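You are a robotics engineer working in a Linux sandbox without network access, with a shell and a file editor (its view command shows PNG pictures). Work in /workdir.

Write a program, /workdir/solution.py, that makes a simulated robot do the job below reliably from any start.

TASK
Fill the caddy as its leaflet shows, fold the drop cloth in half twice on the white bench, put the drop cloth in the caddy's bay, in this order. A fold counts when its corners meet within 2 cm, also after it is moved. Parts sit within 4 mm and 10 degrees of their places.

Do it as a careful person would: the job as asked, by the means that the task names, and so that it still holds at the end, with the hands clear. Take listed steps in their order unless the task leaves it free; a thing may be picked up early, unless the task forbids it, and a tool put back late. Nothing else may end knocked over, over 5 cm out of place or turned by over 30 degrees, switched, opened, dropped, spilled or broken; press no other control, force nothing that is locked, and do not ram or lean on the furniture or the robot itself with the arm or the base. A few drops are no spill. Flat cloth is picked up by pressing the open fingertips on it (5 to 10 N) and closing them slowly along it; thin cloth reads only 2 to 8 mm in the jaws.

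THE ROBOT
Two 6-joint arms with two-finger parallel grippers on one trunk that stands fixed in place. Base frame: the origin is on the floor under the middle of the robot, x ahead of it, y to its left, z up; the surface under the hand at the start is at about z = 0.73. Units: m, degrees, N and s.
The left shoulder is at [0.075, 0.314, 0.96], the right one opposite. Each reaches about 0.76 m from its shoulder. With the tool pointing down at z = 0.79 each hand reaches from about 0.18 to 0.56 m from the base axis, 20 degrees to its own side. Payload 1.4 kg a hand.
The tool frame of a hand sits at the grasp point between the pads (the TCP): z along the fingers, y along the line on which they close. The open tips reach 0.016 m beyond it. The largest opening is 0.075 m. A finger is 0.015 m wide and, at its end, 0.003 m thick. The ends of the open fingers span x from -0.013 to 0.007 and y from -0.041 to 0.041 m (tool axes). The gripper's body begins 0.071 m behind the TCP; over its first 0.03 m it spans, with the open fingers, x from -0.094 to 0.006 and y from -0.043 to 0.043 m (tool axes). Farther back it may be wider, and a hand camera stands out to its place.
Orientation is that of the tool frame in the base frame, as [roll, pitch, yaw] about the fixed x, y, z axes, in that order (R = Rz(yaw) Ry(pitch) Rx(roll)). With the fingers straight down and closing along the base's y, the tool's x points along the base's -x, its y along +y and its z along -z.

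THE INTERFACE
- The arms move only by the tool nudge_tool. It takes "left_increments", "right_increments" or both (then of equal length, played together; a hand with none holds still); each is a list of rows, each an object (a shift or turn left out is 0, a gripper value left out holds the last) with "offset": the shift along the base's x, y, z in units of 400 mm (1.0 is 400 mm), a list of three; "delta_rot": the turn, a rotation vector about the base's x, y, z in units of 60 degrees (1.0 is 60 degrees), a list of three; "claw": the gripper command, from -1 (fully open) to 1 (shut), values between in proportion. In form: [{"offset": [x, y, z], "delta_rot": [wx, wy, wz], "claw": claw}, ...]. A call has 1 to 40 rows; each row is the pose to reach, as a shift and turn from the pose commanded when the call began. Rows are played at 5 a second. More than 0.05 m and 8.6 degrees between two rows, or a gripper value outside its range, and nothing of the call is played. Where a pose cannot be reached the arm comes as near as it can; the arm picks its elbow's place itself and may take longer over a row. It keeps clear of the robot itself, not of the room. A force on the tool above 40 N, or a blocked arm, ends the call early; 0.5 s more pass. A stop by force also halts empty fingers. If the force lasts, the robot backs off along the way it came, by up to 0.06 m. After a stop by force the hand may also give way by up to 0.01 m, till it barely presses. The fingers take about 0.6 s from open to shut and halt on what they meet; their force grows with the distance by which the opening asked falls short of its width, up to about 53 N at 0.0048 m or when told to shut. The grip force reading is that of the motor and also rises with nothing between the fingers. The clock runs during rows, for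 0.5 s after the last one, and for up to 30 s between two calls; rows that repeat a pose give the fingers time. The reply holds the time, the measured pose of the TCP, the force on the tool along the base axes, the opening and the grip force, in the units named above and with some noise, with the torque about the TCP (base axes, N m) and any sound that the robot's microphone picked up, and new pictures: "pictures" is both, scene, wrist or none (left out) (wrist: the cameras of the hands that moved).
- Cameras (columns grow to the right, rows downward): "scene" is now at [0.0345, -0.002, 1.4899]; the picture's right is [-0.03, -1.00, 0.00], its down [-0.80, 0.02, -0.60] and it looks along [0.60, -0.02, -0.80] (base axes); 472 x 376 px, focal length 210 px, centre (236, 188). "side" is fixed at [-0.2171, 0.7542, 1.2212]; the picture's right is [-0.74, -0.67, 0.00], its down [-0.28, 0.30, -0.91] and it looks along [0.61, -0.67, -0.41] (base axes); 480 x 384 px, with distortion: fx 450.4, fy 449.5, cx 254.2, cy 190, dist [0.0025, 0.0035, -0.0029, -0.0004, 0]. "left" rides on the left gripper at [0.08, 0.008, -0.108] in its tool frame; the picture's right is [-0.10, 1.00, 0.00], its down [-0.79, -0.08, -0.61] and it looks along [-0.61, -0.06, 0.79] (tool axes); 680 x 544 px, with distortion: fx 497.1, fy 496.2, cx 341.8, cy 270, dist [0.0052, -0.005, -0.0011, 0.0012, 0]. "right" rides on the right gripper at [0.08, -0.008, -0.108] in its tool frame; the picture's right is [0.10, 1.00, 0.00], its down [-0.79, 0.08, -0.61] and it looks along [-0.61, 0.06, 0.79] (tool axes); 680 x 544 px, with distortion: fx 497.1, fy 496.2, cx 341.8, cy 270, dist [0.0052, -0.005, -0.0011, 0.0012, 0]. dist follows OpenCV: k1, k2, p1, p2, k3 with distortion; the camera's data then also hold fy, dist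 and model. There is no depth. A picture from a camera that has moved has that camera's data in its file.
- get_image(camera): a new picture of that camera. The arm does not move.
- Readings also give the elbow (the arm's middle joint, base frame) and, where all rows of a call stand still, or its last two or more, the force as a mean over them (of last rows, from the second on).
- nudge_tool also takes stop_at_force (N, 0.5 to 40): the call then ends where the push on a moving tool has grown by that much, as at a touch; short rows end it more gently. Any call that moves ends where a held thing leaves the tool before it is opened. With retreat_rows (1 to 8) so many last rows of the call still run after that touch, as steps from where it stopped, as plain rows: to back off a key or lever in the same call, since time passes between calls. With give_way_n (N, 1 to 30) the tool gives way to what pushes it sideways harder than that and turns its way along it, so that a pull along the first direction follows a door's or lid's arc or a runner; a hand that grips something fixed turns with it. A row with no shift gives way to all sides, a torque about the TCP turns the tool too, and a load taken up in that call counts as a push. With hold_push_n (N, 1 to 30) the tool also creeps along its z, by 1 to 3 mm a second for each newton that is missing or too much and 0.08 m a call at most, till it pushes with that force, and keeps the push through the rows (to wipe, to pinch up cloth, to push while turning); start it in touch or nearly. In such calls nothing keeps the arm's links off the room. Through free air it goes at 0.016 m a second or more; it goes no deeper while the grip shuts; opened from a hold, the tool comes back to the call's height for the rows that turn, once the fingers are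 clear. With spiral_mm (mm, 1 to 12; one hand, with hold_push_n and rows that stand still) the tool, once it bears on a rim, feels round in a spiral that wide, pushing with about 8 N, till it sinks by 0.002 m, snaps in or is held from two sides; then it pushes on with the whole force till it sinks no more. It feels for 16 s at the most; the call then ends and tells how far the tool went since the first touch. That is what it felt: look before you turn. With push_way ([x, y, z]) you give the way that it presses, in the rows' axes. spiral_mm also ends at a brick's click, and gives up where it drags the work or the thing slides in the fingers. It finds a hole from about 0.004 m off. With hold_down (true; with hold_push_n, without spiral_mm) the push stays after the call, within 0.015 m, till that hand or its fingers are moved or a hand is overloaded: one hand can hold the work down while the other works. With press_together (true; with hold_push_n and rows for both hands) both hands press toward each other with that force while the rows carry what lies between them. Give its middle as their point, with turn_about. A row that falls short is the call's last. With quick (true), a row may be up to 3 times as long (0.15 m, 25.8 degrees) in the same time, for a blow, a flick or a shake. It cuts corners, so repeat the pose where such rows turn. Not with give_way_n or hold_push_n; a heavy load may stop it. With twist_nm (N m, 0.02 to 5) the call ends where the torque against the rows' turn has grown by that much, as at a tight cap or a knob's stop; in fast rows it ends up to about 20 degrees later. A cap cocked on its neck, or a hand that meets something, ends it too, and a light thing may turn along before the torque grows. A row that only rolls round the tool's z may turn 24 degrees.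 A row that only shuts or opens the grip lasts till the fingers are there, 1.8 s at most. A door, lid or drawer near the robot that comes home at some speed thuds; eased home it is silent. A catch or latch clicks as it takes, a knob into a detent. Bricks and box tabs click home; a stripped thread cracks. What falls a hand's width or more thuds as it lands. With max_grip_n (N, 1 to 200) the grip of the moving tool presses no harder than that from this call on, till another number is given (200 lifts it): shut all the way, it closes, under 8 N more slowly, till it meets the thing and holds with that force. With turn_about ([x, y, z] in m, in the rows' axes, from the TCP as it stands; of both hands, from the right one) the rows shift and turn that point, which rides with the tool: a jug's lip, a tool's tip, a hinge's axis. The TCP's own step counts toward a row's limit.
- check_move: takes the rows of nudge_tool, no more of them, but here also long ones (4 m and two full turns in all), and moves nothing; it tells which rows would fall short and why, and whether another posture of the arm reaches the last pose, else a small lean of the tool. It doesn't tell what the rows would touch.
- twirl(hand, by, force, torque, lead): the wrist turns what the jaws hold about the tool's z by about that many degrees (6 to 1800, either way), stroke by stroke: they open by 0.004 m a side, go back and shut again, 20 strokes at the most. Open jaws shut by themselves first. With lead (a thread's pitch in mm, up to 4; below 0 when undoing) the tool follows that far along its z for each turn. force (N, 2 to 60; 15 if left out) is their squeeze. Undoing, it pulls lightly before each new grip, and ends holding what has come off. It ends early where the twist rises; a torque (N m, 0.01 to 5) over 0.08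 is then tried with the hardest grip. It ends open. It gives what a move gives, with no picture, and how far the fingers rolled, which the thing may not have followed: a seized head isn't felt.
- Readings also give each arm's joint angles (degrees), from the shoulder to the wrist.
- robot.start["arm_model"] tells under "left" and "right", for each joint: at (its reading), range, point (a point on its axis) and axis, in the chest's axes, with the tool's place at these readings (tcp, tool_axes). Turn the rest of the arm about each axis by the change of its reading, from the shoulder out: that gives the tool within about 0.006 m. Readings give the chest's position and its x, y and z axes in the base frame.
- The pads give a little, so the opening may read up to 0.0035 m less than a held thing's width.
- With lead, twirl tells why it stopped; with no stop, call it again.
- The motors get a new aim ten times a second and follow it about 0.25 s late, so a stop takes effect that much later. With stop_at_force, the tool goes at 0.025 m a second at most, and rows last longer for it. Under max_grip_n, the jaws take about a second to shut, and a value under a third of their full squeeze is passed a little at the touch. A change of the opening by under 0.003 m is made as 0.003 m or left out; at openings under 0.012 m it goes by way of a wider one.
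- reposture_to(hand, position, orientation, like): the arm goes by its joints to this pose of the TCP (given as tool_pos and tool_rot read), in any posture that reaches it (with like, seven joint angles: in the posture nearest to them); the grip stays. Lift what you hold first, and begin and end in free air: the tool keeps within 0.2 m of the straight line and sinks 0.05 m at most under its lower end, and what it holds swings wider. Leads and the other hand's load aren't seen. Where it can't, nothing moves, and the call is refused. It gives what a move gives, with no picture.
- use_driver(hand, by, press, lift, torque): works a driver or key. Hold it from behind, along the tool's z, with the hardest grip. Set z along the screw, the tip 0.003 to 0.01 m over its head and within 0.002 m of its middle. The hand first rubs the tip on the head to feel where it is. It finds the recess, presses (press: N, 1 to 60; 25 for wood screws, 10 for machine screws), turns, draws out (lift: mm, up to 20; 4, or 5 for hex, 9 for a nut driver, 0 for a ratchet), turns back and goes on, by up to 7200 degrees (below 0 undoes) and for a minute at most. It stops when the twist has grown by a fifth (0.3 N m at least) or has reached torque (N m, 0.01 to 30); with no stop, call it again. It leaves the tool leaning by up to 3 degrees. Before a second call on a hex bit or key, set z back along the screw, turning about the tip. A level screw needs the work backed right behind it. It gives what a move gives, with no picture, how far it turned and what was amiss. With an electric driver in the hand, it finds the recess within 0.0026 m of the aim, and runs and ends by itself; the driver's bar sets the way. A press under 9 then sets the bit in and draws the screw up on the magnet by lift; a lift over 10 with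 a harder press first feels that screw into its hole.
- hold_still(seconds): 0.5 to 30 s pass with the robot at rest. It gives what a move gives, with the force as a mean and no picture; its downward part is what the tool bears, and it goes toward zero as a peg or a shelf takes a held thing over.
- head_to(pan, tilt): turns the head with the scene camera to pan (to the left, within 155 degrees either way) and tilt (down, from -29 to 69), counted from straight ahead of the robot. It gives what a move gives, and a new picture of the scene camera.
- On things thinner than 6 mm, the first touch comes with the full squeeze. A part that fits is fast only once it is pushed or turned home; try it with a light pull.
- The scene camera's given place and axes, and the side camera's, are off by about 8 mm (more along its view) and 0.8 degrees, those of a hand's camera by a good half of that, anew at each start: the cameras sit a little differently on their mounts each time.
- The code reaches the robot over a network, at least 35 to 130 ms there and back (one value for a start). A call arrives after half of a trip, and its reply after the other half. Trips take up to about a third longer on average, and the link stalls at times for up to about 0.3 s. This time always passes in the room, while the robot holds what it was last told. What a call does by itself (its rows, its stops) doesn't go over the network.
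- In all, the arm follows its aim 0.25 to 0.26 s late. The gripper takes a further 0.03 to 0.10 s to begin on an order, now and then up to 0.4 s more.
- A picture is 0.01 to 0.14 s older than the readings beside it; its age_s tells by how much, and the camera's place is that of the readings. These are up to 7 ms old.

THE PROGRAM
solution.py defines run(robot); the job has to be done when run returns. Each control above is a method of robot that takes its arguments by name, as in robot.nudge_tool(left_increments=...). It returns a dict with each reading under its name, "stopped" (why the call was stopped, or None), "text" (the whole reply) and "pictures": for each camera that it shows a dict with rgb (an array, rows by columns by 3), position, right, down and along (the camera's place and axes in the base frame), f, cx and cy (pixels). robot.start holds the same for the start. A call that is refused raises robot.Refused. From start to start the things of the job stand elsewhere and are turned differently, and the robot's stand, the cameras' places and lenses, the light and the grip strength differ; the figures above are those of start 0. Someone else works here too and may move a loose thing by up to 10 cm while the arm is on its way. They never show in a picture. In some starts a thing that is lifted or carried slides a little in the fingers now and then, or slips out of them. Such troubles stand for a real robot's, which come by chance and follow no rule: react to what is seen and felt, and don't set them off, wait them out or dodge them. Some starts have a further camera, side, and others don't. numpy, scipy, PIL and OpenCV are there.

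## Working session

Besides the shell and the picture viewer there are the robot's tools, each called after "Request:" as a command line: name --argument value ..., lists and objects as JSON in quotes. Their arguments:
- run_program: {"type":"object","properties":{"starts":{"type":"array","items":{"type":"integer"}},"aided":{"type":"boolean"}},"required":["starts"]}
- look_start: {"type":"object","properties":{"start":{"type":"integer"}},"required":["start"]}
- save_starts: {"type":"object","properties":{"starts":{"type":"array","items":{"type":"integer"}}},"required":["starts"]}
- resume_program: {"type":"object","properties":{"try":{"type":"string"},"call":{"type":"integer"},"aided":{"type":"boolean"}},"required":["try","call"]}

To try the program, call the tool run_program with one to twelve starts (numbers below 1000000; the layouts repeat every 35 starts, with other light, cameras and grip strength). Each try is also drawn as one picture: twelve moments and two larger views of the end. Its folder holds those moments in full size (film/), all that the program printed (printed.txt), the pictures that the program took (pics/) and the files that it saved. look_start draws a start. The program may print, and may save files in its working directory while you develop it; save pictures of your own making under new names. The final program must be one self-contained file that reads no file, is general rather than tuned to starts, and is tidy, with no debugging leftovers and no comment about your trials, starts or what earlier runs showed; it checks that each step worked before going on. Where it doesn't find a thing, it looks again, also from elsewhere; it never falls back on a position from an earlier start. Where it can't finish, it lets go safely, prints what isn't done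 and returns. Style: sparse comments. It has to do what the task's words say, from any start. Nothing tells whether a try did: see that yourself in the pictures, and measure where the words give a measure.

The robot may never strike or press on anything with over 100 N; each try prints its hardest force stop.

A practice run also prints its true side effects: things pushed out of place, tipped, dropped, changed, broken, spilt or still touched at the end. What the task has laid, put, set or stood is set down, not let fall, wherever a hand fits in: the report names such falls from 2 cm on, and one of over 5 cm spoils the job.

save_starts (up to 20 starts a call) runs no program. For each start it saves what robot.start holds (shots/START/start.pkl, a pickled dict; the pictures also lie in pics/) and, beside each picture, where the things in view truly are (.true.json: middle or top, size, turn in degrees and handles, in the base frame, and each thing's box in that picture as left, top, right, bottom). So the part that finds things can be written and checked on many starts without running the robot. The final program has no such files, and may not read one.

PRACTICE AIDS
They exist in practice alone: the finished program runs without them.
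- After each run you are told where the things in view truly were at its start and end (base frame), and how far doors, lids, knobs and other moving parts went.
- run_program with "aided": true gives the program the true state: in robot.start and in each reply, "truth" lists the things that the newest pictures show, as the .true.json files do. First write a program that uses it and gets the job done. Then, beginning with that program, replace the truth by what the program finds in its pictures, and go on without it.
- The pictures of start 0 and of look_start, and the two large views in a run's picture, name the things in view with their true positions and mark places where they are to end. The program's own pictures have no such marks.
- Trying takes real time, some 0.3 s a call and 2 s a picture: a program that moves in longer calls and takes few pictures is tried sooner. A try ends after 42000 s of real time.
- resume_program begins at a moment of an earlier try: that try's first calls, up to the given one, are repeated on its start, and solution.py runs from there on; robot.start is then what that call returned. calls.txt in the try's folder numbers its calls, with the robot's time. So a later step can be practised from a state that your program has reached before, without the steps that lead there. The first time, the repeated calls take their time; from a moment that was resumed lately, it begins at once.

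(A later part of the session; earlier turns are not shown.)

```bash
cd /workdir; cat src/e_world.py src/f_hands.py src/p_cloth.py
```

```text
# ----------------------------------------------------------- room to move

DEPTH = 0.018


class Part:
    """A paint pot (named by its colour) or a brush (numbered), maybe sunk in a hole."""

    def __init__(self, name, foot, axis=UP, sunk=0):
        self.name, self.foot, self.axis = name, np.array(foot, float), np.array(axis, float)
        self.is_pot, self.sunk = name in PAINTS, sunk
        self.radius, self.length = (0.015, 0.044) if self.is_pot else (0.007, 0.098)

    def __str__(self):
        return f'the {self.name} pot' if self.is_pot else f'brush {self.name + 1}'

    @property
    def upright(self):
        return self.axis[2] > 0.8

    @property
    def middle(self):
        return self.along(self.length / 2)

    def along(self, distance):
        return self.foot + np.multiply.outer(distance, self.axis)

    def moved(self, p, R):
        return Part(self.name, R @ self.foot + p, R @ self.axis, self.sunk)

    def seen_from(self, p, R):
        return Part(self.name, (self.foot - p) @ R, self.axis @ R, self.sunk)

    def reversed(self):
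        return Part(self.name, self.along(self.length), -self.axis)

    def levelled(self):
        """Exactly standing or lying, if it nearly is."""
        axis = unit(self.axis * ([0, 0, 1] if abs(self.axis[2]) > 0.99 else [1, 1, 0] if abs(self.axis[2]) < 0.1 else 1))
        return Part(self.name, self.middle - axis * self.length / 2, axis, self.sunk)

    def distance(self, points):
        return cylinder_distance(points - self.middle, self.axis, self.radius, self.length)

    def spheres(self):
        centres = self.along(np.linspace(self.radius, self.length - self.radius, int(self.length / self.radius)))
        return np.c_[centres, np.full(len(centres), 1.1 * self.radius)]


def outside(*excesses):
    return np.sqrt(sum(np.maximum(e, 0) ** 2 for e in excesses)) + np.minimum(reduce(np.maximum, excesses), 0)


def box_distance(points, low, high):
    return outside(*(np.maximum(a - x, x - b) for x, a, b in zip(np.moveaxis(points, -1, 0), low, high)))


def cylinder_distance(offsets, axis, radius, length):
    axial = offsets @ axis
    radial = np.sqrt(np.abs(np.einsum('...i,...i', offsets, offsets) - axial ** 2))
    return outside(radial - radius, np.abs(axial) - length / 2)


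@cache
def hand_spheres(width):
    """The hand as spheres (x, y, z, radius) in the tool frame."""
    spheres = [(80, 0, -108, 24), (45, 0, -125, 14), (-44, 0, -120, 34), (-44, 0, -165, 42)]
    spheres += [(x, y, -86, 17) for x in (-79, -55, -31, -8) for y in (-42, -14, 14, 42)]
    for z, front, thick in ((15, -5, 3), (8, -10, 4.5), (0, -17, 5.5), (-8, -24, 7), (-17, -32, 9), (-28, -42, 14),
                            (-40, -53, 19), (-52, -66, 24), (-64, -82, 24)):
        pad = [(x, 0) for x in np.linspace(front, 6.5, 2 + int(-front / 11))]
        back = [(6.5, thick), (front / 2, 0.7 * thick), (front, 0.3 * thick)]
        spheres += [(x, side * (500 * width + y), z, 0.5) for x, y in pad + back for side in (1, -1)]
    return np.array(spheres) / 1000


def placed(spheres, p, R):
    return spheres[:, :3] @ R.mT + p[..., None, :]


class World:
    """What is known about the bench."""

    def __init__(self, caddy, board, sheet, arms=()):
        self.arms = arms
        self.caddy, self.board, self.sheet = self.landmarks = caddy, board, sheet
        self.parts = {i: self.brush_at_home(i) for i in range(3)}
        self.done = set()

    def brush_at_home(self, i):
        return Part(i, self.board.world([0.052 * (i - 1), 0.105, Board.TOP]), sunk=DEPTH)

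    def seat(self, name):
        """The part as it is to sit in the caddy."""
        return Part(name, self.caddy.world([*Caddy.HOLES[name][:2], Caddy.FLOOR]), sunk=DEPTH)

    def regions(self, points):
        """Which points lie over the bench, the cloth, the board and the caddy."""
        sheet, board, caddy = (mark.local(points)[..., :2] for mark in (self.sheet, self.board, self.caddy))
        bench = (np.abs(points[..., 0] - self.sheet.place[0]) < 0.27) & (np.abs(points[..., 1] + 0.1) < 0.7)
        return bench, *((np.abs(at) < half).all(-1) for at, half in ((sheet, Sheet.HALF), (board, (0.075, 0.145)), (caddy, (0.105, 0.188))))

    def floor(self, points):
        bench, sheet, board, caddy = self.regions(points)
        block = caddy & (self.caddy.local(points)[..., 1] < -0.078)
        return BENCH + np.select([block, caddy, board, sheet, bench], [Caddy.TOP, Caddy.FLOOR, Board.TOP, 0.001, 0], np.nan)

    def albedo(self, points):
        """The colour of the ground as a multiple of the bench's."""
        bench, sheet, board, caddy = (region[..., None] for region in self.regions(points))
        bench = bench & (points[..., 1:2] < self.board.place[1] + 0.15)
        return np.select([caddy, board, sheet, bench], np.array(
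            [(0.8, 0.69, 0.53), (0.77, 0.63, 0.44), (1.22, 1.19, 1.11), (1, 1, 1)]), np.nan)

    def distance(self, points, skip=()):
        """From points to the nearest thing other than the bench top; exact up to some centimetres."""
        def near(centre, radius):
            return box_distance(centre, low, high) < radius + 0.07

        flat = points.reshape(-1, 3).T.copy()
        low, high = flat.min(1, initial=9), flat.max(1, initial=-9)
        sheet = self.sheet.local(points)
        gaps = [np.maximum(0.82 * (Sheet.HALF[0] + 0.02 + 0.7 * sheet[..., 2] - sheet[..., 0]), np.abs(sheet[..., 1] + 0.03) - 0.27)]
        if near(self.caddy.frame[0], 0.215):
            at = self.caddy.local(points)
            gaps += [np.maximum(box_distance(at, (-0.105, -0.078, -1), (0.105, 0.188, Caddy.RIM)),
                                -box_distance(at, (-0.1, -0.073, Caddy.FLOOR), (0.1, 0.183, 1))),
                     box_distance(at, (-0.105, -0.188, -1), (0.105, -0.078, Caddy.TOP))]
        if near(self.board.frame[0], 0.165):
            at = self.board.local(points)
            gaps += [box_distance(at, (-0.075, -0.145, -1), (0.075, 0.145, Board.TOP)),
                     box_distance(at, (-0.067, 0.09, -1), (0.067, 0.12, 0.03))]
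        gaps += [part.distance(points) for name, part in self.parts.items() if name not in skip and near(part.middle, 0.03)]
        return reduce(np.minimum, gaps)

    def clearance(self, spheres, p, R, skip=()):
        points = placed(spheres, p, R)
        return (np.minimum(self.distance(points, skip), points[..., 2] - BENCH + 0.004) - spheres[:, 3]).min(-1)


def arm_spheres(posture, width):
    """Centres and radii of spheres that cover an arm, for one or many postures."""
    p, R, (_, shoulder, elbow, knuckle, wrist, _), axes = posture
    knob = elbow + 0.06 * unit(np.cross(knuckle - elbow, axes[2]))
    links = [(a + t * (b - a), r) for a, b, r in ((shoulder, elbow, 0.04), (knob, knuckle, 0.035)) for t in (0.2, 0.4, 0.6, 0.8)]
    links += [(elbow, 0.055), (knob, 0.048), (knuckle, 0.045), (wrist, 0.04), (wrist + 0.06 * axes[4], 0.038)]
    hand = hand_spheres(width)
    hand = hand[(hand[:, 3] > 0.01) | (np.arange(len(hand)) % 7 == 0)]
    centres = np.concatenate([np.stack([centre for centre, _ in links], -2), placed(hand, p, R)], -2)
    return centres, np.r_[[r for _, r in links], hand[:, 3]]


def arms_gap(postures, width):
    """Room between the arms: the lesser of the true one and the one that the robot reckons with."""
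    gaps = []
    for true in (0, 1):
        (a, ra), (b, rb) = (arm_spheres(arm.chain(q) if true else forward(arm.base, q), width) for arm, q in postures.items())
        squares = (a * a).sum(-1)[..., None] + (b * b).sum(-1)[..., None, :] - 2 * a @ b.mT
        gaps.append((np.sqrt(np.abs(squares)) - ra[:, None] - rb).min((-1, -2)))
    return np.minimum(*gaps)


def trunk_clearance(arm, spheres, p, R):
    """Distance to the robot's own trunk: the lesser of the true one and the one that the robot reckons with."""
    points = np.array([placed(spheres, p, R) + 0.004 * EAST, placed(spheres, *forward(arm.base, arm.joints(p, R))[:2])])
    plate = box_distance(points, (-1, -0.405, 0.79), (0.167, 0.405, 0.86))
    shoulder = cylinder_distance(points - arm.base - 1.05 * UP, UP, 0.09, 0.4)
    return (np.minimum(plate, shoulder) - spheres[:, 3]).min((0, -1)) - arm.shyness


class Worker(Body):
    """Moves about the bench and looks at it."""

    def __init__(self, robot):
        super().__init__(robot)
        self.world = None

    def picture(self, arm):
        """What the arm's camera shows now."""
        pictures = self.reply.get('pictures') or {}
        if arm.name not in pictures:
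            pictures = self.robot.get_image(camera=arm.name)['pictures']
        return View(pictures[arm.name], arm).hide_gripper()

    def parking(self, arm):
        out = radians(72) * arm.side
        return at_height(arm.base + 0.33 * level(out), 0.98), hand_frame(out, 0.1)

    def route(self, arm, pose, load=None, start=None):
        """The lowest joint path to the pose that keeps clear of everything."""
        spheres = hand_spheres(max(arm.opening, arm.width))
        spheres = spheres if load is None else np.vstack([spheres, load.spheres()])
        skip = () if load is None else (load.name,)
        start = arm.q if start is None else start
        ends = arm.pose(start), pose
        best = -1, None
        for z in np.arange(min(ends[0][0][2], pose[0][2]), 1.02, 0.025):
            over = [arm.raised(p, R, z) for p, R in ends]
            try:
                rise = arm.line(over[:1], start)
                across = arm.arc(over[1], rise[-1])
                path = np.vstack([rise, across, arm.line([pose], across[-1])])
            except Trouble:
                continue
            p, R = arm.pose(path)
            wanted = np.minimum(0.02, 0.25 * np.minimum(norm(p - p[0], axis=1), norm(p - p[-1], axis=1)))
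            margins = self.world.clearance(spheres, p, R, skip) - wanted, 4 * (trunk_clearance(arm, spheres, p, R) - 0.4 * wanted)
            margin = min(m.min() - min(0, m[0], m[-1]) for m in margins)
            best = max(best, (margin, path), key=lambda option: option[0])
            if margin >= -0.001:
                break
        if best[0] < -0.015:
            raise Trouble(f'no free way for the {arm.name} hand')
        return best[1]

    def travel(self, goals, load=None, speed=1.0, **options):
        paths = {arm: self.route(arm, pose, load) for arm, pose in goals.items()}
        for idle in set(self.arms) - set(goals):
            if arms_gap({**paths, idle: idle.q}, OPEN).min() < 0.06:
                self.move({idle: self.route(idle, self.parking(idle))})
        self.move(paths, speed, **options)
        for arm, (p, _) in goals.items():
            if norm(arm.pose()[0] - p) > 0.03:
                raise Blocked(f'the {arm.name} hand was stopped on its way')

    def park(self, *arms):
        away = {arm: self.parking(arm) for arm in arms if norm(arm.pose()[0] - self.parking(arm)[0]) > 0.05}
        if away:
            self.travel(away)

    def viewpoint(self, arm, target, distance, swing, pitch, lowest=0.9, row=130):
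        """The usable pose nearest to one that shows target in that row, swing degrees off the arm's direction."""
        swings, pitches, distances = (a.ravel() for a in np.meshgrid(
            np.arange(-60, 61, 15), np.arange(-25, 46, 10), np.arange(-0.09, 0.16, 0.03)))
        R = hand_frame(bearing(target - arm.base) + radians(swing + swings), radians(pitches))
        ray = R @ arm.eye[1] @ unit(np.array([0, (row - 270) / 497, 1]))
        p = target - ray * (distance + distances)[:, None] - R @ arm.eye[0]
        cost = np.abs(swings) / 30 + np.abs(pitches - pitch) / 20 + np.abs(distances) / 0.05
        cost += 100 * ((arm.slack(p, R) < 0.08) | (p[:, 2] < lowest) | (trunk_clearance(arm, hand_spheres(OPEN), p, R) < 0.02))
        cost += 100 * (self.world.clearance(hand_spheres(OPEN), p, R) < 0.03) + 100 * (np.abs(bearing(p - arm.base)) > 1.6)
        best = cost.argmin()
        return (p[best], R[best]) if cost[best] < 100 else None

    def overview(self):
        """Rough places of caddy, board and cloth from the head camera."""
        self.move({arm: arm.arc(self.parking(arm)) for arm in self.arms}, openings={arm: OPEN for arm in self.arms})
        for pan, tilt in ((0, 56), (-12, 50), (12, 62)):
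            view = View(self.call('head_to', pan=pan, tilt=tilt)['pictures']['scene'])
            found = [find_landmark(Caddy([0.47, -0.35, 0]), view, radians(np.arange(0, 360, 6))),
                     find_landmark(Board([0.42, 0.28, 0]), view, radians(np.arange(-180, 0, 6))),
                     find_landmark(Sheet([0.45, 0.05, 0]), view, radians(np.arange(-24, 25, 4)))]
            if min(share for _, share in found) > 0.35:
                return World(*(mark for mark, _ in found), self.arms)
        raise Trouble('caddy, board and cloth were not all found')

    def look_down(self):
        """Pictures of the landmarks from high up and from many sides, with the postures."""
        world = self.world
        holes, board, sheet = world.caddy.world([0, -0.12, 0.02]), world.board.frame[0], world.sheet
        wishes = {self.left: [(board + [-0.06, 0, 0], 0.42, 0, -15), (board + [-0.14, 0.02, 0], 0.36, 10, -25),
                              (board + [0.03, 0.03, 0], 0.36, 50, -5), (board + [0.17, 0.02, 0], 0.36, 0, -15),
                              (board + [0.13, 0, 0], 0.32, -50, 5), (board + [0.1, -0.03, 0], 0.3, 30, 25),
                              (sheet.world([0.08, 0.05, 0]), 0.34, 0, 25), (sheet.world([-0.13, 0.12, 0]), 0.33, -30, 5)],
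                  self.right: [(holes, 0.36, 0, -5), (holes, 0.26, -45, 5), (holes, 0.22, 0, 35), (holes, 0.24, 45, 15),
                               (sheet.world([-0.1, -0.08, 0]), 0.33, 20, 5), (sheet.world([0.1, -0.08, 0]), 0.32, -20, 25),
                               (holes, 0.2, 15, -15), (world.caddy.frame[0], 0.36, -15, 15)]}
        shots = {arm: [] for arm in self.arms}
        for pair in zip(*wishes.values()):
            goals = {arm: self.viewpoint(arm, *wish) or self.parking(arm) for arm, wish in zip(wishes, pair)}
            if goals[self.left][0][1] - goals[self.right][0][1] < 0.25:
                goals[self.right] = self.parking(self.right)
            self.move({arm: arm.arc(pose) for arm, pose in goals.items()}, rest=1, pictures='wrist')
            for arm in goals:
                shots[arm].append((self.reply['pictures'][arm.name], arm.q))
        return shots

    def look_across(self):
        """Low pictures from where each arm reaches over to the other's side."""
        world, views = self.world, []
        for arm, mark in ((self.right, world.board), (self.left, world.caddy)):
            for x, y, pitch, swing in ((0.3, 0.02, 0.4, 0.4), (0.35, 0.08, 0.6, 0)):
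                p = np.array([x, 0.5 * world.sheet.place[1] - 0.02 - y * arm.side, 0.875])
                heading = bearing(p - arm.base)
                heading += np.clip(wrap(bearing(mark.frame[0] - p) - heading), -swing, swing)
                with suppress(Trouble):
                    self.travel({arm: (p, hand_frame(heading, pitch))}, rest=1, pictures='wrist')
                    views.append(self.picture(arm))
        return views

    def refine(self, sightings, views):
        """Adjust all to these sightings, and then to ever closer ones in the views."""
        world = self.world
        for scale in (20, 6, 2):
            adjust(sightings, self.arms, world.landmarks, scale)
        for reach in (5, 3, 2):
            sightings = [s for view in views for s in sight(view, world.landmarks, reach)]
            adjust(sightings, self.arms, world.landmarks, reach / 4)
        world.parts = {i: world.brush_at_home(i) for i in range(3)}
        return sightings

    def survey(self):
        """Calibrate both arms on the landmarks. Gives the left hand's pictures from above."""
        world, views, sightings = self.world, [], []
        for (arm, shots), mark in zip(self.look_down().items(), (world.board, world.caddy)):
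            if not calibrate_eye(arm, [picture for picture, _ in shots]):
                raise Trouble(f'the {arm.name} camera does not show its fingers')
            own = [View(picture, arm, q).hide_gripper() for picture, q in shots]
            if calibrate_arm(arm, own, mark) < 150:
                raise Trouble(f'the {arm.name} camera does not show its landmark')
            sheet = sweep(world.sheet, own, 0.04, 0.004, radians(np.arange(-4, 5)), 4)[0][1]
            sightings += [s for view in own for s in sight(view, [mark])]
            sightings += [(view, world.sheet, *rest) for view in own for _, _, *rest in sight(view, [sheet], 5)]
            views += own
        sightings = self.refine(sightings, views)
        low = [view for view in self.look_across() if lock_on(view, world.landmarks, 35)]
        log('low views', len(low))  #D
        self.refine(sightings + [s for view in low for s in sight(view, world.landmarks)], views + low)
        return [view for view in views if view.arm is self.left]


# ------------------------------------------------------------------- cloth

def attitude(heading, lean, towards=None):
    """A hand's heading, and the level vector by which its fingers lean."""
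    return np.r_[heading, lean * level(heading if towards is None else towards)[:2]]


def attitude_of(R):
    lean = np.arccos(-R[2, 2]) * unit(R[:2, 2])
    return np.r_[bearing(-turn([-lean[1], lean[0], 0]) @ R[:, 0]), lean]


def tip_pose(tips, attitudes):
    """Tool poses whose fingertips rest on these points."""
    heading, x, y = np.moveaxis(attitudes, -1, 0)
    R = turn(np.stack([y, -x, 0 * x], -1)) @ hand_frame(heading, 0)
    return tips - R @ [0.001, 0, 0.0145] + UP * 0.0055 * np.abs(R[..., 2, :1]), R


def fit_attitudes(world, tips, wishes, weights, width, rolls=None):
    """Hand attitudes along the ways of the fingertips, as near to the wishes as reach and room allow.

    With rolls, the closing lines keep these slopes. Gives the poses and the worst shortfall in metres.
    """
    arms, wish = list(tips), np.array(list(wishes.values()))
    spheres = hand_spheres(width)
    spheres = spheres[spheres[:, 2] < -0.01]

    def shortfalls(attitudes):
        poses = {arm: tip_pose(tips[arm], a) for arm, a in zip(arms, attitudes)}
        postures = {arm: arm.joints(*pose) for arm, pose in poses.items()}
        lacks = [0.025 - arms_gap(postures, width)] if len(arms) > 1 else []
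        for arm, (p, R) in poses.items():
            lacks += [*(0.1 * (0.16 - margins(postures[arm]))).T, 0.016 - trunk_clearance(arm, p, R, width),
                      0.018 - world.clearance(spheres, p, R)]
        return np.maximum(lacks, 0), poses

    def residuals(x):
        attitudes = wish + (x - 10).reshape(wish.shape)
        lacks, poses = shortfalls(attitudes)
        slopes = [30 * (poses[arm][1][:, 2, 1] - roll) for arm, roll in (rolls or {}).items()]
        bends = 2 * np.diff(attitudes - wish, axis=1, prepend=(attitudes - wish)[:, :1])
        return np.vstack([150 * lacks, *slopes, *((attitudes - wish) * weights).mT, *bends.mT]).T.ravel()

    x = np.full(wish.size, 10.0)
    count = wish.shape[1]
    near = np.eye(count) + np.eye(count, k=-1)
    pattern = np.tile(np.kron(near, np.ones((len(residuals(x)) // count, 3))), len(arms))
    x = least_squares(residuals, x, jac_sparsity=pattern, bounds=(8.9, 11.1), diff_step=1e-3, max_nfev=40, ftol=1e-3).x
    lacks, poses = shortfalls(wish + (x - 10).reshape(wish.shape))
    return poses, lacks.max()
```

```bash
cd /workdir; cat dev/x9.py dev/rec.py mk.sh dev/fake.py dev/sheet.py; cat /tmp/h.py
```

```text
if 'Fake' not in globals(): Fake = int
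def setup(robot):
    w = fresh_state(Worker, Recorder(robot)); oc = np.array(w.robot.truth['drop cloth']['own_corners'])
    true = Sheet([*oc.mean(0)[:2], bearing(oc[3] + oc[2] - oc[0] - oc[1])]); sh = Sheet(w.world.sheet.place)
    w.mine = lambda p: sh.world(true.local(np.array(p)))
    for c in PAINTS:
        t = w.robot.truth.get(c + ' paint pot')
        if t and not isinstance(robot, Fake): w.world.parts[c] = Part(c, w.mine(t['centre']) - [0, 0, .022])
    return w
def show(w, tag, cams=('scene',)):
    c, top, op = corners_now(w, cams); log('   CLOTH', tag, w.robot.n, 't %.0f' % w.reply['time'], c.round(3).tolist(), top, op); return w.mine(c)
def plan(w, tips, wishes, *a, **k):
    t = time.time(); poses, lack = fit_attitudes(w.world, tips, wishes, *a, **k)
    dev = lambda R, wish: (lambda d: '%d/%d' % (np.degrees(wrap(d[0])), np.degrees(norm(d[1:]))))(attitude_of(R) - wish)
    log('   GAPS %.3f' % lack, ' | '.join(' '.join(dev(R[i], wishes[arm][i]) for i in ((-1,) if len(R) < 3 else (3, 6, 9, -1))) for arm, (p, R) in poses.items()))
    if lack > .012: raise Trouble('lack')
    return poses
class Nip:
    def __init__(s, a, point, heading, opening, lean, inward=None, tilt=0):
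        radial = bearing(point - a.base); s.a, s.point, s.opening, s.slide, s.roll = a, point, opening, np.zeros(3), 0
        s.heading = radial + wrap(heading - radial); s.wish = attitude(s.heading, radians(lean))
        if inward is not None:
            t = radians(tilt); s.slide = opening / 2 * (inward * (2 - cos(t)) - UP * sin(t)); s.roll = np.sign(inward @ level(heading + pi / 2)) * sin(t); s.wish[1:] += t * inward[:2]
def pinch(w, nips, force=6, rows=6, least=0):
    arms = [n.a for n in nips]
    poses = plan(w, {n.a: n.point - np.outer([1, 0], n.slide) for n in nips}, {n.a: [n.wish] * 2 for n in nips}, [3, .5, .5], .04, {n.a: n.roll for n in nips})
    for n in nips: n.pose = tip_pose(n.point - n.slide, attitude_of(poses[n.a][1][1]))
    at = lambda dz, out=0: {n.a: n.a.raised(n.pose[0] + out * n.a.side * NORTH, n.pose[1], n.pose[0][2] + dz) for n in nips}
    if max(norm(a.pose()[0] - p) for a, (p, R) in at(0).items()) > .07: w.travel(at(.05, .03 * (len(nips) - 1)), openings={n.a: n.opening for n in nips})
    w.reach(at(.015), tries=1, openings={n.a: n.opening for n in nips}); w.reach(at(.006), .0015, speed=.25, pictures='wrist'); note(w, 'over', *arms)
    log('   goal', [n.pose[0] for n in nips], [round(n.opening, 4) for n in nips])
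    q0 = {a: a.aim - a.q for a in arms}
    w.move({a: a.line([(p - .004 * UP, R)]) for a, (p, R) in at(0).items()}, .15, free=False); note(w, 'touched', *arms)
    for attempt in range(3):
        goal = {a: push_aim(a, -force * UP) for a in arms}; left = {n.a: min(1, n.a.width / n.opening) for n in nips}
        w.send({a: list(np.linspace(a.aim, goal[a], 4)[1:]) for a in arms}, {a: min(a.width, n.opening) for a, n in zip(arms, nips)}); note(w, 'pressed', *arms)
        dq = {n.a: n.a.joints(n.a.pose()[0] + n.slide * left[n.a], n.a.pose()[1]) - n.a.q for n in nips}; k = max(2, round(rows * max(left.values()))); t = np.arange(1, k + 1) / k
        ok = w.send({a: list(goal[a] + np.outer(t, dq[a])) for a in arms}, {n.a: n.opening * left[n.a] * (1 - t) for n in nips}); note(w, 'closed', *arms)
        if ok: break
    if arms[-1].width < least:
        show(w, 'thin', (arms[-1].name,)); w.send({a: [a.aim] * rows for a in arms}, {n.a: n.opening * np.arange(1, rows + 1) / rows for n in nips}); w.send({a: list(np.linspace(a.aim, a.q + a.lag[:, 0], 3)) for a in arms})
        w.move({a: a.line([at(.02)[a]]) for a in arms}, .4, pictures='wrist'); show(w, 'undone'); return False
    if ok: w.send({a: list(np.linspace(a.aim, a.q + a.lag[:, 0], 3)) for a in arms}, pictures='wrist')
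    note(w, 'eased', *arms); return True
def tip_now(a): p, R = a.pose(); return p + R @ [.001, 0, .0145]
def drape(w, arms, hang, goal, way, spin, back=20, stretch=0, floor=BENCH, high=0, lead=.05, drag=.015, vary=False):
    tips = np.array([tip_now(a) for a in arms]); mid = tips.mean(0); offs = (tips - mid) * [1, 1, 0]; offs += unit(offs) * stretch / 2
    begin = goal - way * (hang + drag + .5 * lead); top = max(floor + hang + .024, high); bent = at_height(begin + way * lead, floor + hang - .018); end = at_height(goal, floor + .009)
    keys = [(at_height(mid, z), 0) for z in (mid[2], BENCH + .25 * hang, BENCH + .65 * hang, BENCH + hang + .024)]
    keys += [(at_height(mid + t * (begin - mid), top), t) for t in (.33, .66, 1)] + [(at_height(begin, floor + hang + .012), 1)]
    keys += [(bent + t * (end - bent), 1) for t in (0, .25, .5, .75, 1)]
    way_of = {a: np.array([c + about(UP, spin * t) @ off for c, t in keys]) for a, off in zip(arms, offs)}; wishes = {}
    for a in arms:
        now = attitude_of(a.pose()[1]); now[0] = bearing(tip_now(a) - a.base) + wrap(now[0] - bearing(tip_now(a) - a.base))
        wishes[a] = np.array([[now[0] + spin * t, *((about(UP, spin * t) @ [*now[1:], 0])[:2] - radians(back) * way[:2] * np.clip((k - 8) / 4, 0, 1))] for k, (c, t) in enumerate(keys)])
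    weights = np.full((len(keys), 3), .4); weights[:, 0] = .8; weights[0] = 10; weights[6:9] = 1.2, .8, .8
    poses = plan(w, way_of, wishes, weights, 0.); first = 1
    for last, speed in ((4, .5), (7, .5), (9, .25), (13, .4)):
        if last == 7 and vary:
            for more in (.008, -.008, 0):
                w.move({a: a.line([(p[3] + more / 2 * unit(off), R[3])]) for (a, (p, R)), off in zip(poses.items(), offs)}, .3); note(w, 'arc 5', *arms); show(w, 'arc', ('side',))
        w.move({a: a.line(list(zip(p[first:last], R[first:last]))) for a, (p, R) in poses.items()}, speed, rest=2 * (last == 7), pictures='both' if last != 9 else 'scene'); note(w, 'arc %d' % last, *arms); first = last
        show(w, 'arc', ('side',) if last != 13 else ('scene',))
        if last == 4 and min(a.width for a in arms) < .0007: raise Trouble('lost')
    w.grip({a: .024 for a in arms}, 2)
    out = {a: (a.pose()[0] - .025 * a.pose()[1][:, 2] + .012 * way, a.pose()[1]) for a in arms}
    w.move({a: a.line([a.raised(*pose, pose[0][2] + dz) for dz in (.001, .05)]) for a, pose in out.items()}, .4, pictures='wrist')
def room(w):
    b = w.world.board.world([[x, y, 0] for x in (-.075, .075) for y in (-.145, .145)]); c = w.world.caddy.world([[x, y, 0] for x in (-.105, .105) for y in (-.188, .188)])
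    return c[:, 1].max(), b[:, 1].min()
THETA = float(os.environ.get('THETA', 52)); CX = float(os.environ.get('CX', .405))
def fold1(w, size, drag):
    sh = w.world.sheet; hx, hy = Sheet.HALF; ex, ey = sh.frame[1].T[:2]; w.park(*w.arms); low, high = room(w)
    C = np.array([max(CX, sh.place[0] - .075), np.clip(0, low + .18, high - .18), BENCH]); m = w.mirror = -1 if C[1] > 0 else 1; way = level(m * radians(THETA)); spin = m * radians(THETA) - sh.place[2]
    pinch(w, [Nip(a, sh.world([0, a.side * (hy - .016), .001]), bearing(-a.side * ey), size, 15) for a in w.arms]); show(w, 'pinched')
    drape(w, w.arms, hx - .014, C + way * .085, way, spin, lead=.04, drag=drag)
    c = show(w, 'FOLD1', ('side', 'scene')); log('   FOLD1 errors', size, [np.round([(p - q) @ way, (p - q) @ np.cross(UP, way), p[2] - q[2]], 3) for p, q in ((c[0], c[3]), (c[1], c[2]))], 'centre off', ((c.mean(0) + .1 * way - C) @ np.c_[way, np.cross(UP, way)]).round(3))
    if isinstance(w.robot, Fake): c = np.array([C - .1 * way + s * hy * np.cross(UP, way) for s in (1, -1, -1, 1)]) + .003 * UP
    if max(norm(c[0] - c[3]), norm(c[1] - c[2])) > .045: raise Trouble('fold 1 too bad')
    for target in (-.08, .06):
        w.travel({a: w.viewpoint(a, C + target * way * a.side * m + a.side * .1 * np.cross(UP, way), .33, 0, 10, lowest=.88) if a.side * m * target < 0 else w.parking(a) for a in w.arms}, pictures='both'); show(w, 'look1', ())
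    return c
def fold2(w, c, size, inside, force, drag):
    side = unit((c[3] - c[2]) * [1, 1, 0]); way = np.cross(side, UP); mid = at_height((c[2] + c[3]) / 2, BENCH + .001); strip = (c[0] + c[1] - c[2] - c[3]) @ way / 2
    at_crest, at_open = (w.left, w.right) if way[1] > 0 else (w.right, w.left); m = w.mirror; w.park(*w.arms)
    for more in (0, .006, .012):
        if pinch(w, [Nip(at_crest, mid + (.176 + strip / 2) * way + .002 * UP, bearing(-way), .044, 25), Nip(at_open, mid + (max(strip, 0) + inside + more) * way, bearing(way), size, 25)], force + 600 * more, least=.0029 * (more < .01)): break
    show(w, 'pinched')
    low, high = room(w); C = np.array([max(.40, w.world.sheet.place[0] - .08), max(-.03, low + .15), BENCH]); way2 = level(m * radians(-10))
    drape(w, [at_crest, at_open], .134, C + way2 * .06, way2, m * radians(80) - bearing(way), lead=.04, drag=drag)
    c = show(w, 'FOLD2', ('side', 'scene')); inward = level(m * radians(80)); log('   FOLD2 spread %.3f' % max(norm(p - q) for p in c for q in c), ((c - c.mean(0)) @ np.c_[way2, inward, UP] * 1000).round().astype(int).tolist(), 'off', ((c.mean(0) - C) @ np.c_[way2, inward]).round(3))
    if isinstance(w.robot, Fake): c = np.array([C - .073 * way2 - .1 * inward] * 4)
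    w.travel({w.left: w.viewpoint(w.left, c.mean(0) + .07 * way2 + .1 * inward, .33, 0, 10, lowest=.86), w.right: w.parking(w.right)}, pictures='both'); show(w, 'look2', ()); w.park(w.left)
    return c, way2, inward
def carry(w, c, along, inward, inside, force, tilt):
    if max(norm(p - q) for p in c for q in c) > .05: raise Trouble('fold 2 too bad')
    a = w.right; cad = w.world.caddy; u = unit(.147 * along + .199 * inward); corner = at_height(c.mean(0), BENCH + .0005); corner += u * ((c - corner) @ u).min()
    w.travel({a: w.viewpoint(a, corner + .03 * along + .04 * inward, .28, 0, 0, lowest=.84)}, pictures='wrist'); show(w, 'packet')
    bay = cad.world([0, .055, 0]); best = []; hang = .247 - .035; r0, r1 = bearing(corner - a.base), bearing(bay - a.base)
    for flip in (1, -1):
        laid = inward if flip > 0 else inward - 2 * (inward @ u) * u
        for k in (0, 1):
            for s in (1, -1):
                spin = cad.place[2] + pi / 2 + k * pi - bearing(laid); way = -flip * about(UP, spin) @ u
                h0 = r0 + wrap(bearing(u) + s * pi / 2 - r0); h1 = r1 + wrap(h0 + spin - r1)
                best.append((max(abs(h0 - r0), abs(h1 - r1)) + .1 * abs(h1 - h0) + 8 * max(0, norm((bay + .08 * way - a.base)[:2]) - .55) + 8 * max(0, norm((bay - .13 * way - a.base)[:2]) - .5), way, h0, h1))
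    _, way, h0, h1 = min(best, key=lambda b: b[0])
    for attempt in range(2):
        n = Nip(a, corner + inside * u, h0, inside + .012, 0, u, tilt); pinch(w, [n], force, 7); show(w, 'pinched'); p, R = a.pose()
        w.move({a: a.line([(p + .04 * UP, R)])}, .4, pictures='wrist'); note(w, 'lifted', a); c = show(w, 'lifted'); log('   HELD', (inside, force, tilt), (1000 * (c[:, 2] - BENCH)).round())
        if attempt or c[:, 2].min() > BENCH + .008 or isinstance(w.robot, Fake): break
        w.move({a: a.line([(p + .008 * UP - .02 * u, R)])}, .3); w.grip({a: .04}, 3); w.move({a: a.line([(p + .012 * UP - .045 * u, R), (p + .04 * UP - .045 * u, R)])}, .3, pictures='wrist'); c = show(w, 'back')
        log('   BACK', ((c - corner) @ np.c_[u, np.cross(UP, u), UP] * 1000).round().astype(int).tolist()); corner = at_height(c[c[:, 2].argmin()], BENCH + .0005); inside, force, tilt = .06, 10, 10
    drape(w, [a], hang, bay + way * .085, way, h1 - h0, 15, floor=BENCH + .008, high=BENCH + hang + .06, lead=.02, drag=-.005)
    c = show(w, 'BAY', ('side', 'scene')); log('   BAY spread %.3f' % max(norm(p - q) for p in c for q in c), (1000 * (cad.local(c) - [0, .055, 0])).round().astype(int).tolist())
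    w.travel({a: w.viewpoint(a, bay, .36, 0, 0, lowest=.88)}, pictures='wrist'); show(w, 'end')
PLANS = {1: ((.042, .03), (.044, .018, 10, .045), (.058, 6, 5)), 2: ((.042, .02), (.044, .018, 10, .035), (.058, 6, 10)),
         3: ((.042, .03), (.04, .018, 10, .055), (.058, 6, 20)), 5: ((.042, .03), (.044, .022, 8, .045), (.045, 6, 10)),
         6: ((.038, .02), (.04, .016, 10, .045), (.058, 10, 7)), 7: ((.042, .04), (.044, .018, 10, .03), (.058, 3, 10)),
         9: ((.042, .03), (.038, .022, 10, .045), (.05, 6, 30)), 12: ((.042, .04), (.044, .014, 12, .055), (.06, 10, 14)),
         13: ((.042, .02), (.044, .018, 7, .045), (.05, 6, 6)), 16: ((.042, .03), (.048, .018, 10, .035), (.06, 4, 3))}
def run(robot):
    w = setup(robot); t0 = time.time(); w.robot.head_to(pan=0, tilt=60); P = PLANS[START]
    try: carry(w, *fold2(w, fold1(w, *P[0]), *P[1]), *P[2])
    except Exception: log(traceback.format_exc()); print('ERR')
    log('real %.0f' % (time.time() - t0))


# ---- development harness (not part of the final program)
import os, pickle, time, traceback
np.set_printoptions(precision=4, suppress=True, linewidth=170)
START = int(os.getcwd().split('start')[-1]) if 'start' in os.getcwd() else -1
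_LOG = None; LIMIT = 1e9
def log(*a):
    global _LOG
    if _LOG is None: _LOG = open('log.txt', 'w') if START >= 0 else __import__('sys').stdout
    print(*a, file=_LOG, flush=True)
class Recorder:
    def __init__(s, robot):
        s._r = robot; s.start = robot.start; s.Refused = robot.Refused; s.n = 0
        s.f = open('calls.pkl', 'wb'); s._dump('start', {}, robot.start); s.truth = {}; s._truth(robot.start)
    def _truth(s, r):
        t = r.get('truth') or []
        if isinstance(t, dict): t = t.get('things', [])
        if t: s.fresh = t
        for x in t: s.truth[x['name']] = x
    def _dump(s, name, k, r):
        r = dict(r)
        if r.get('pictures'): r['pictures'] = {c: {**p, 'rgb': cv2.imencode('.png', np.asarray(p['rgb']), [cv2.IMWRITE_PNG_COMPRESSION, 1])[1]} for c, p in r['pictures'].items()}
        pickle.dump((name, k, r), s.f); s.f.flush()
    def __getattr__(s, name):
        def call(**k):
            r = getattr(s._r, name)(**k); s.n += 1; s._dump(name, k, r); s._truth(r)
            if r.get('time', 0) > LIMIT: raise TimeoutError
            return r
        return call
def state_of(w):
    return dict(arms=[{k: v for k, v in a.__dict__.items()} for a in w.arms], marks=[m.place for m in (w.world.caddy, w.world.board, w.world.sheet)],
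                parts={k: (p.foot, p.axis) for k, p in w.world.parts.items()}, done=w.world.done)
def dump_state(w, name='state'):
    pickle.dump(state_of(w), open(f'{name}.pkl', 'wb')); log('state', name, 'after call', w.robot.n)
def load_state(cls, robot, path):
    d = pickle.load(open(path, 'rb')); w = cls.__new__(cls); w.robot = robot; w.reply = robot.start; w.sightings = []
    w.left, w.right = w.arms = Arm.__new__(Arm), Arm.__new__(Arm)
    for a, s in zip(w.arms, d['arms']): a.__dict__.update({'tilt': np.array([-.002 * s['side'], .015, 0]), 'attempt': None, 'failures': [], 'shyness': 0, **s})
    w.world = World(*(k(p) for k, p in zip((Caddy, Board, Sheet), d['marks'])), w.arms)
    w.world.parts = {k: Part(k, *v) for k, v in d['parts'].items()}; w.world.done = d['done']
    return w
def corners_now(w, cams=('scene', 'side')):
    for c in cams:
        try: w.robot.get_image(camera=c)
        except Exception: pass
    t = w.robot.truth.get('drop cloth', {}); return np.array(t.get('own_corners', np.zeros((4, 3)))), t.get('top_z'), t.get('lies_open')
def note(w, tag, *arms):
    for a in arms or w.arms:
        p, R = a.pose(); log(w.robot.n, tag, a.name, 'p', p, 'pitch %.1f' % np.degrees(np.arccos(-R[2, 2])), 'F', a.force, 'w %.4f g %.1f' % (a.width, w.reply[a.name + '_grip_force']), 'stop', w.reply['stopped'])
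STIFF = np.array([80, 80, 80, 10, 10, 10.])
def push_aim(a, F):
    p, R, o, ax = forward(a.base, a.q + a.offsets); tau = np.cross(ax, p + R[:, 2] * .014 - o) @ F
    return a.q + a.lag[:, 0] + tau / STIFF + a.lag[:, 1] * np.clip(tau / STIFF / a.lag[:, 1], -1, 1)
def fresh_state(cls, robot):
    w = load_state(cls, robot, f'/workdir/states/s{START}.pkl')
    for a in w.arms:
        a.read(robot.start); a.forget_aim(); a.opening = OPEN; a.lag[:, 1] = radians([0.25, 1.1, 0.8, 0.6, 0.7, 0.7])
    if type(robot).__name__ == 'Fake': robot.arms = {a.name: a for a in w.arms}
    return w
#!/bin/bash
# mk.sh driver : src + dev harness + experiment driver -> solution.py
cat /workdir/src/*.py /workdir/dev/rec.py /workdir/dev/$1.py > /workdir/solution.py && python -m py_compile /workdir/solution.py
# ideal robot for dry runs of a driver: exec after lib.py
class Fake:
    class Refused(Exception): pass
    def __init__(s, start):
        s.start = shot(start); s.r = {k: v for k, v in s.start.items()}; s.t = 0; s.n = 0
        s.pose = {h: (np.array(s.r[h + '_tool_pos']), Rotation.from_euler('xyz', s.r[h + '_tool_rot'], degrees=True).as_matrix()) for h in ('left', 'right')}
        s.truth = {t['name']: t for t in truth(start)}; s.fresh = truth(start)
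    def floor(s, h, p, R):
        a = getattr(s, 'arms', {}).get(h)
        if a is None: return 0
        p, R = a.pose(inverse(a.base, p, R)); return BENCH + .001 - (p + R @ [0, 0, .0145])[2]
    def nudge_tool(s, **k):
        for h in ('left', 'right'):
            rows = k.get(h + '_increments')
            if rows:
                p, R = s.pose[h]; r = rows[-1]; s.pose[h] = p, R = p + .4 * np.array(r['offset']), turn(np.array(r['delta_rot']) * pi / 3) @ R
                s.r[h + '_tool_pos'] = p + UP * max(0, s.floor(h, p, R)); s.r[h + '_tool_rot'] = Rotation.from_matrix(R).as_euler('xyz', degrees=True); s.r[h + '_width'] = max(.003, (1 - r['claw']) / 2 * OPEN); n = len(rows)
        s.t += n * .2 + .6; s.n += 1
        return {**s.r, 'time': s.t, 'stopped': None, 'text': ''}
    def __getattr__(s, name):
        if name.startswith('_'): raise AttributeError(name)
        return lambda **k: {**s.r, 'time': s.t, 'stopped': None, 'text': ''}
# sheet.py run cam calls... -> /tmp/s.png ; cam may be a list like side,left ; crop via env CROP=x0,y0,x1,y1 (side/scene), K scale
exec(open('/workdir/dev/lib.py').read())
run,cams=sys.argv[1],sys.argv[2].split(',');C=calls(run);want=[int(x) for x in sys.argv[3:]]
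crop=[int(x) for x in os.environ['CROP'].split(',')] if 'CROP' in os.environ else None
W=int(os.environ.get('W',400));ims=[]
for i in want:
    for j in range(i,len(C)):
        p=C[j][2].get('pictures') or {}
        hit=[c for c in cams if c in p]
        if hit:
            for c in hit:
                im=cv2.imdecode(p[c]['rgb'],1)[...,::-1]
                if crop: im=im[crop[1]:crop[3],crop[0]:crop[2]]
                im=cv2.resize(im,(W,int(W*im.shape[0]/im.shape[1])),interpolation=cv2.INTER_CUBIC if W>im.shape[1] else cv2.INTER_AREA).copy()
                cv2.putText(im,f'{j} {c}',(4,16),0,.5,(0,0,255),2);ims.append(im)
            break
n=int(os.environ.get('N',4));h=max(i.shape[0] for i in ims)
out=np.zeros((h*((len(ims)+n-1)//n),W*n,3),np.uint8)
for k,im in enumerate(ims): out[h*(k//n):h*(k//n)+im.shape[0],W*(k%n):W*(k%n+1)]=im
cv2.imwrite(os.environ.get('O','/tmp/s.png'),out)
import sys,re,numpy as np
for r in sys.argv[1:]:
    L=open(f'/workdir/runs/{r}/log.txt').read().split('\n'); print('==',r)
    tips=[]
    for l in L:
        m=re.match(r'\d+ arc (\d+) (\w+) p \[([^\]]*)\]',l)
        if m: tips.append(np.array(m[3].split(),float)); k=m[1]
        if 'CLOTH arc' in l:
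            c=np.array(eval(l[l.index('[['):l.index(']]')+2]))
            if k in('7','9') and len(tips)==2:
                mid=np.mean(tips,0); e=(tips[0]-tips[1])*[1,1,0]; d=np.linalg.norm(e); e/=d; n=np.array([e[1],-e[0],0])
                print(k,'tcp z',[int(1000*t[2]-730) for t in tips],'dist %d'%(1000*d),' (fwd,side,z):',' '.join(str(tuple(int(v) for v in np.round(1000*np.array([(p-mid)@n,(p-mid)@e,p[2]-.73])))).replace(' ','') for p in c))
            tips=[]
        if 'errors' in l or 'spread' in l and 'FOLD2' in l: print(l.replace('array','')[:120])
```

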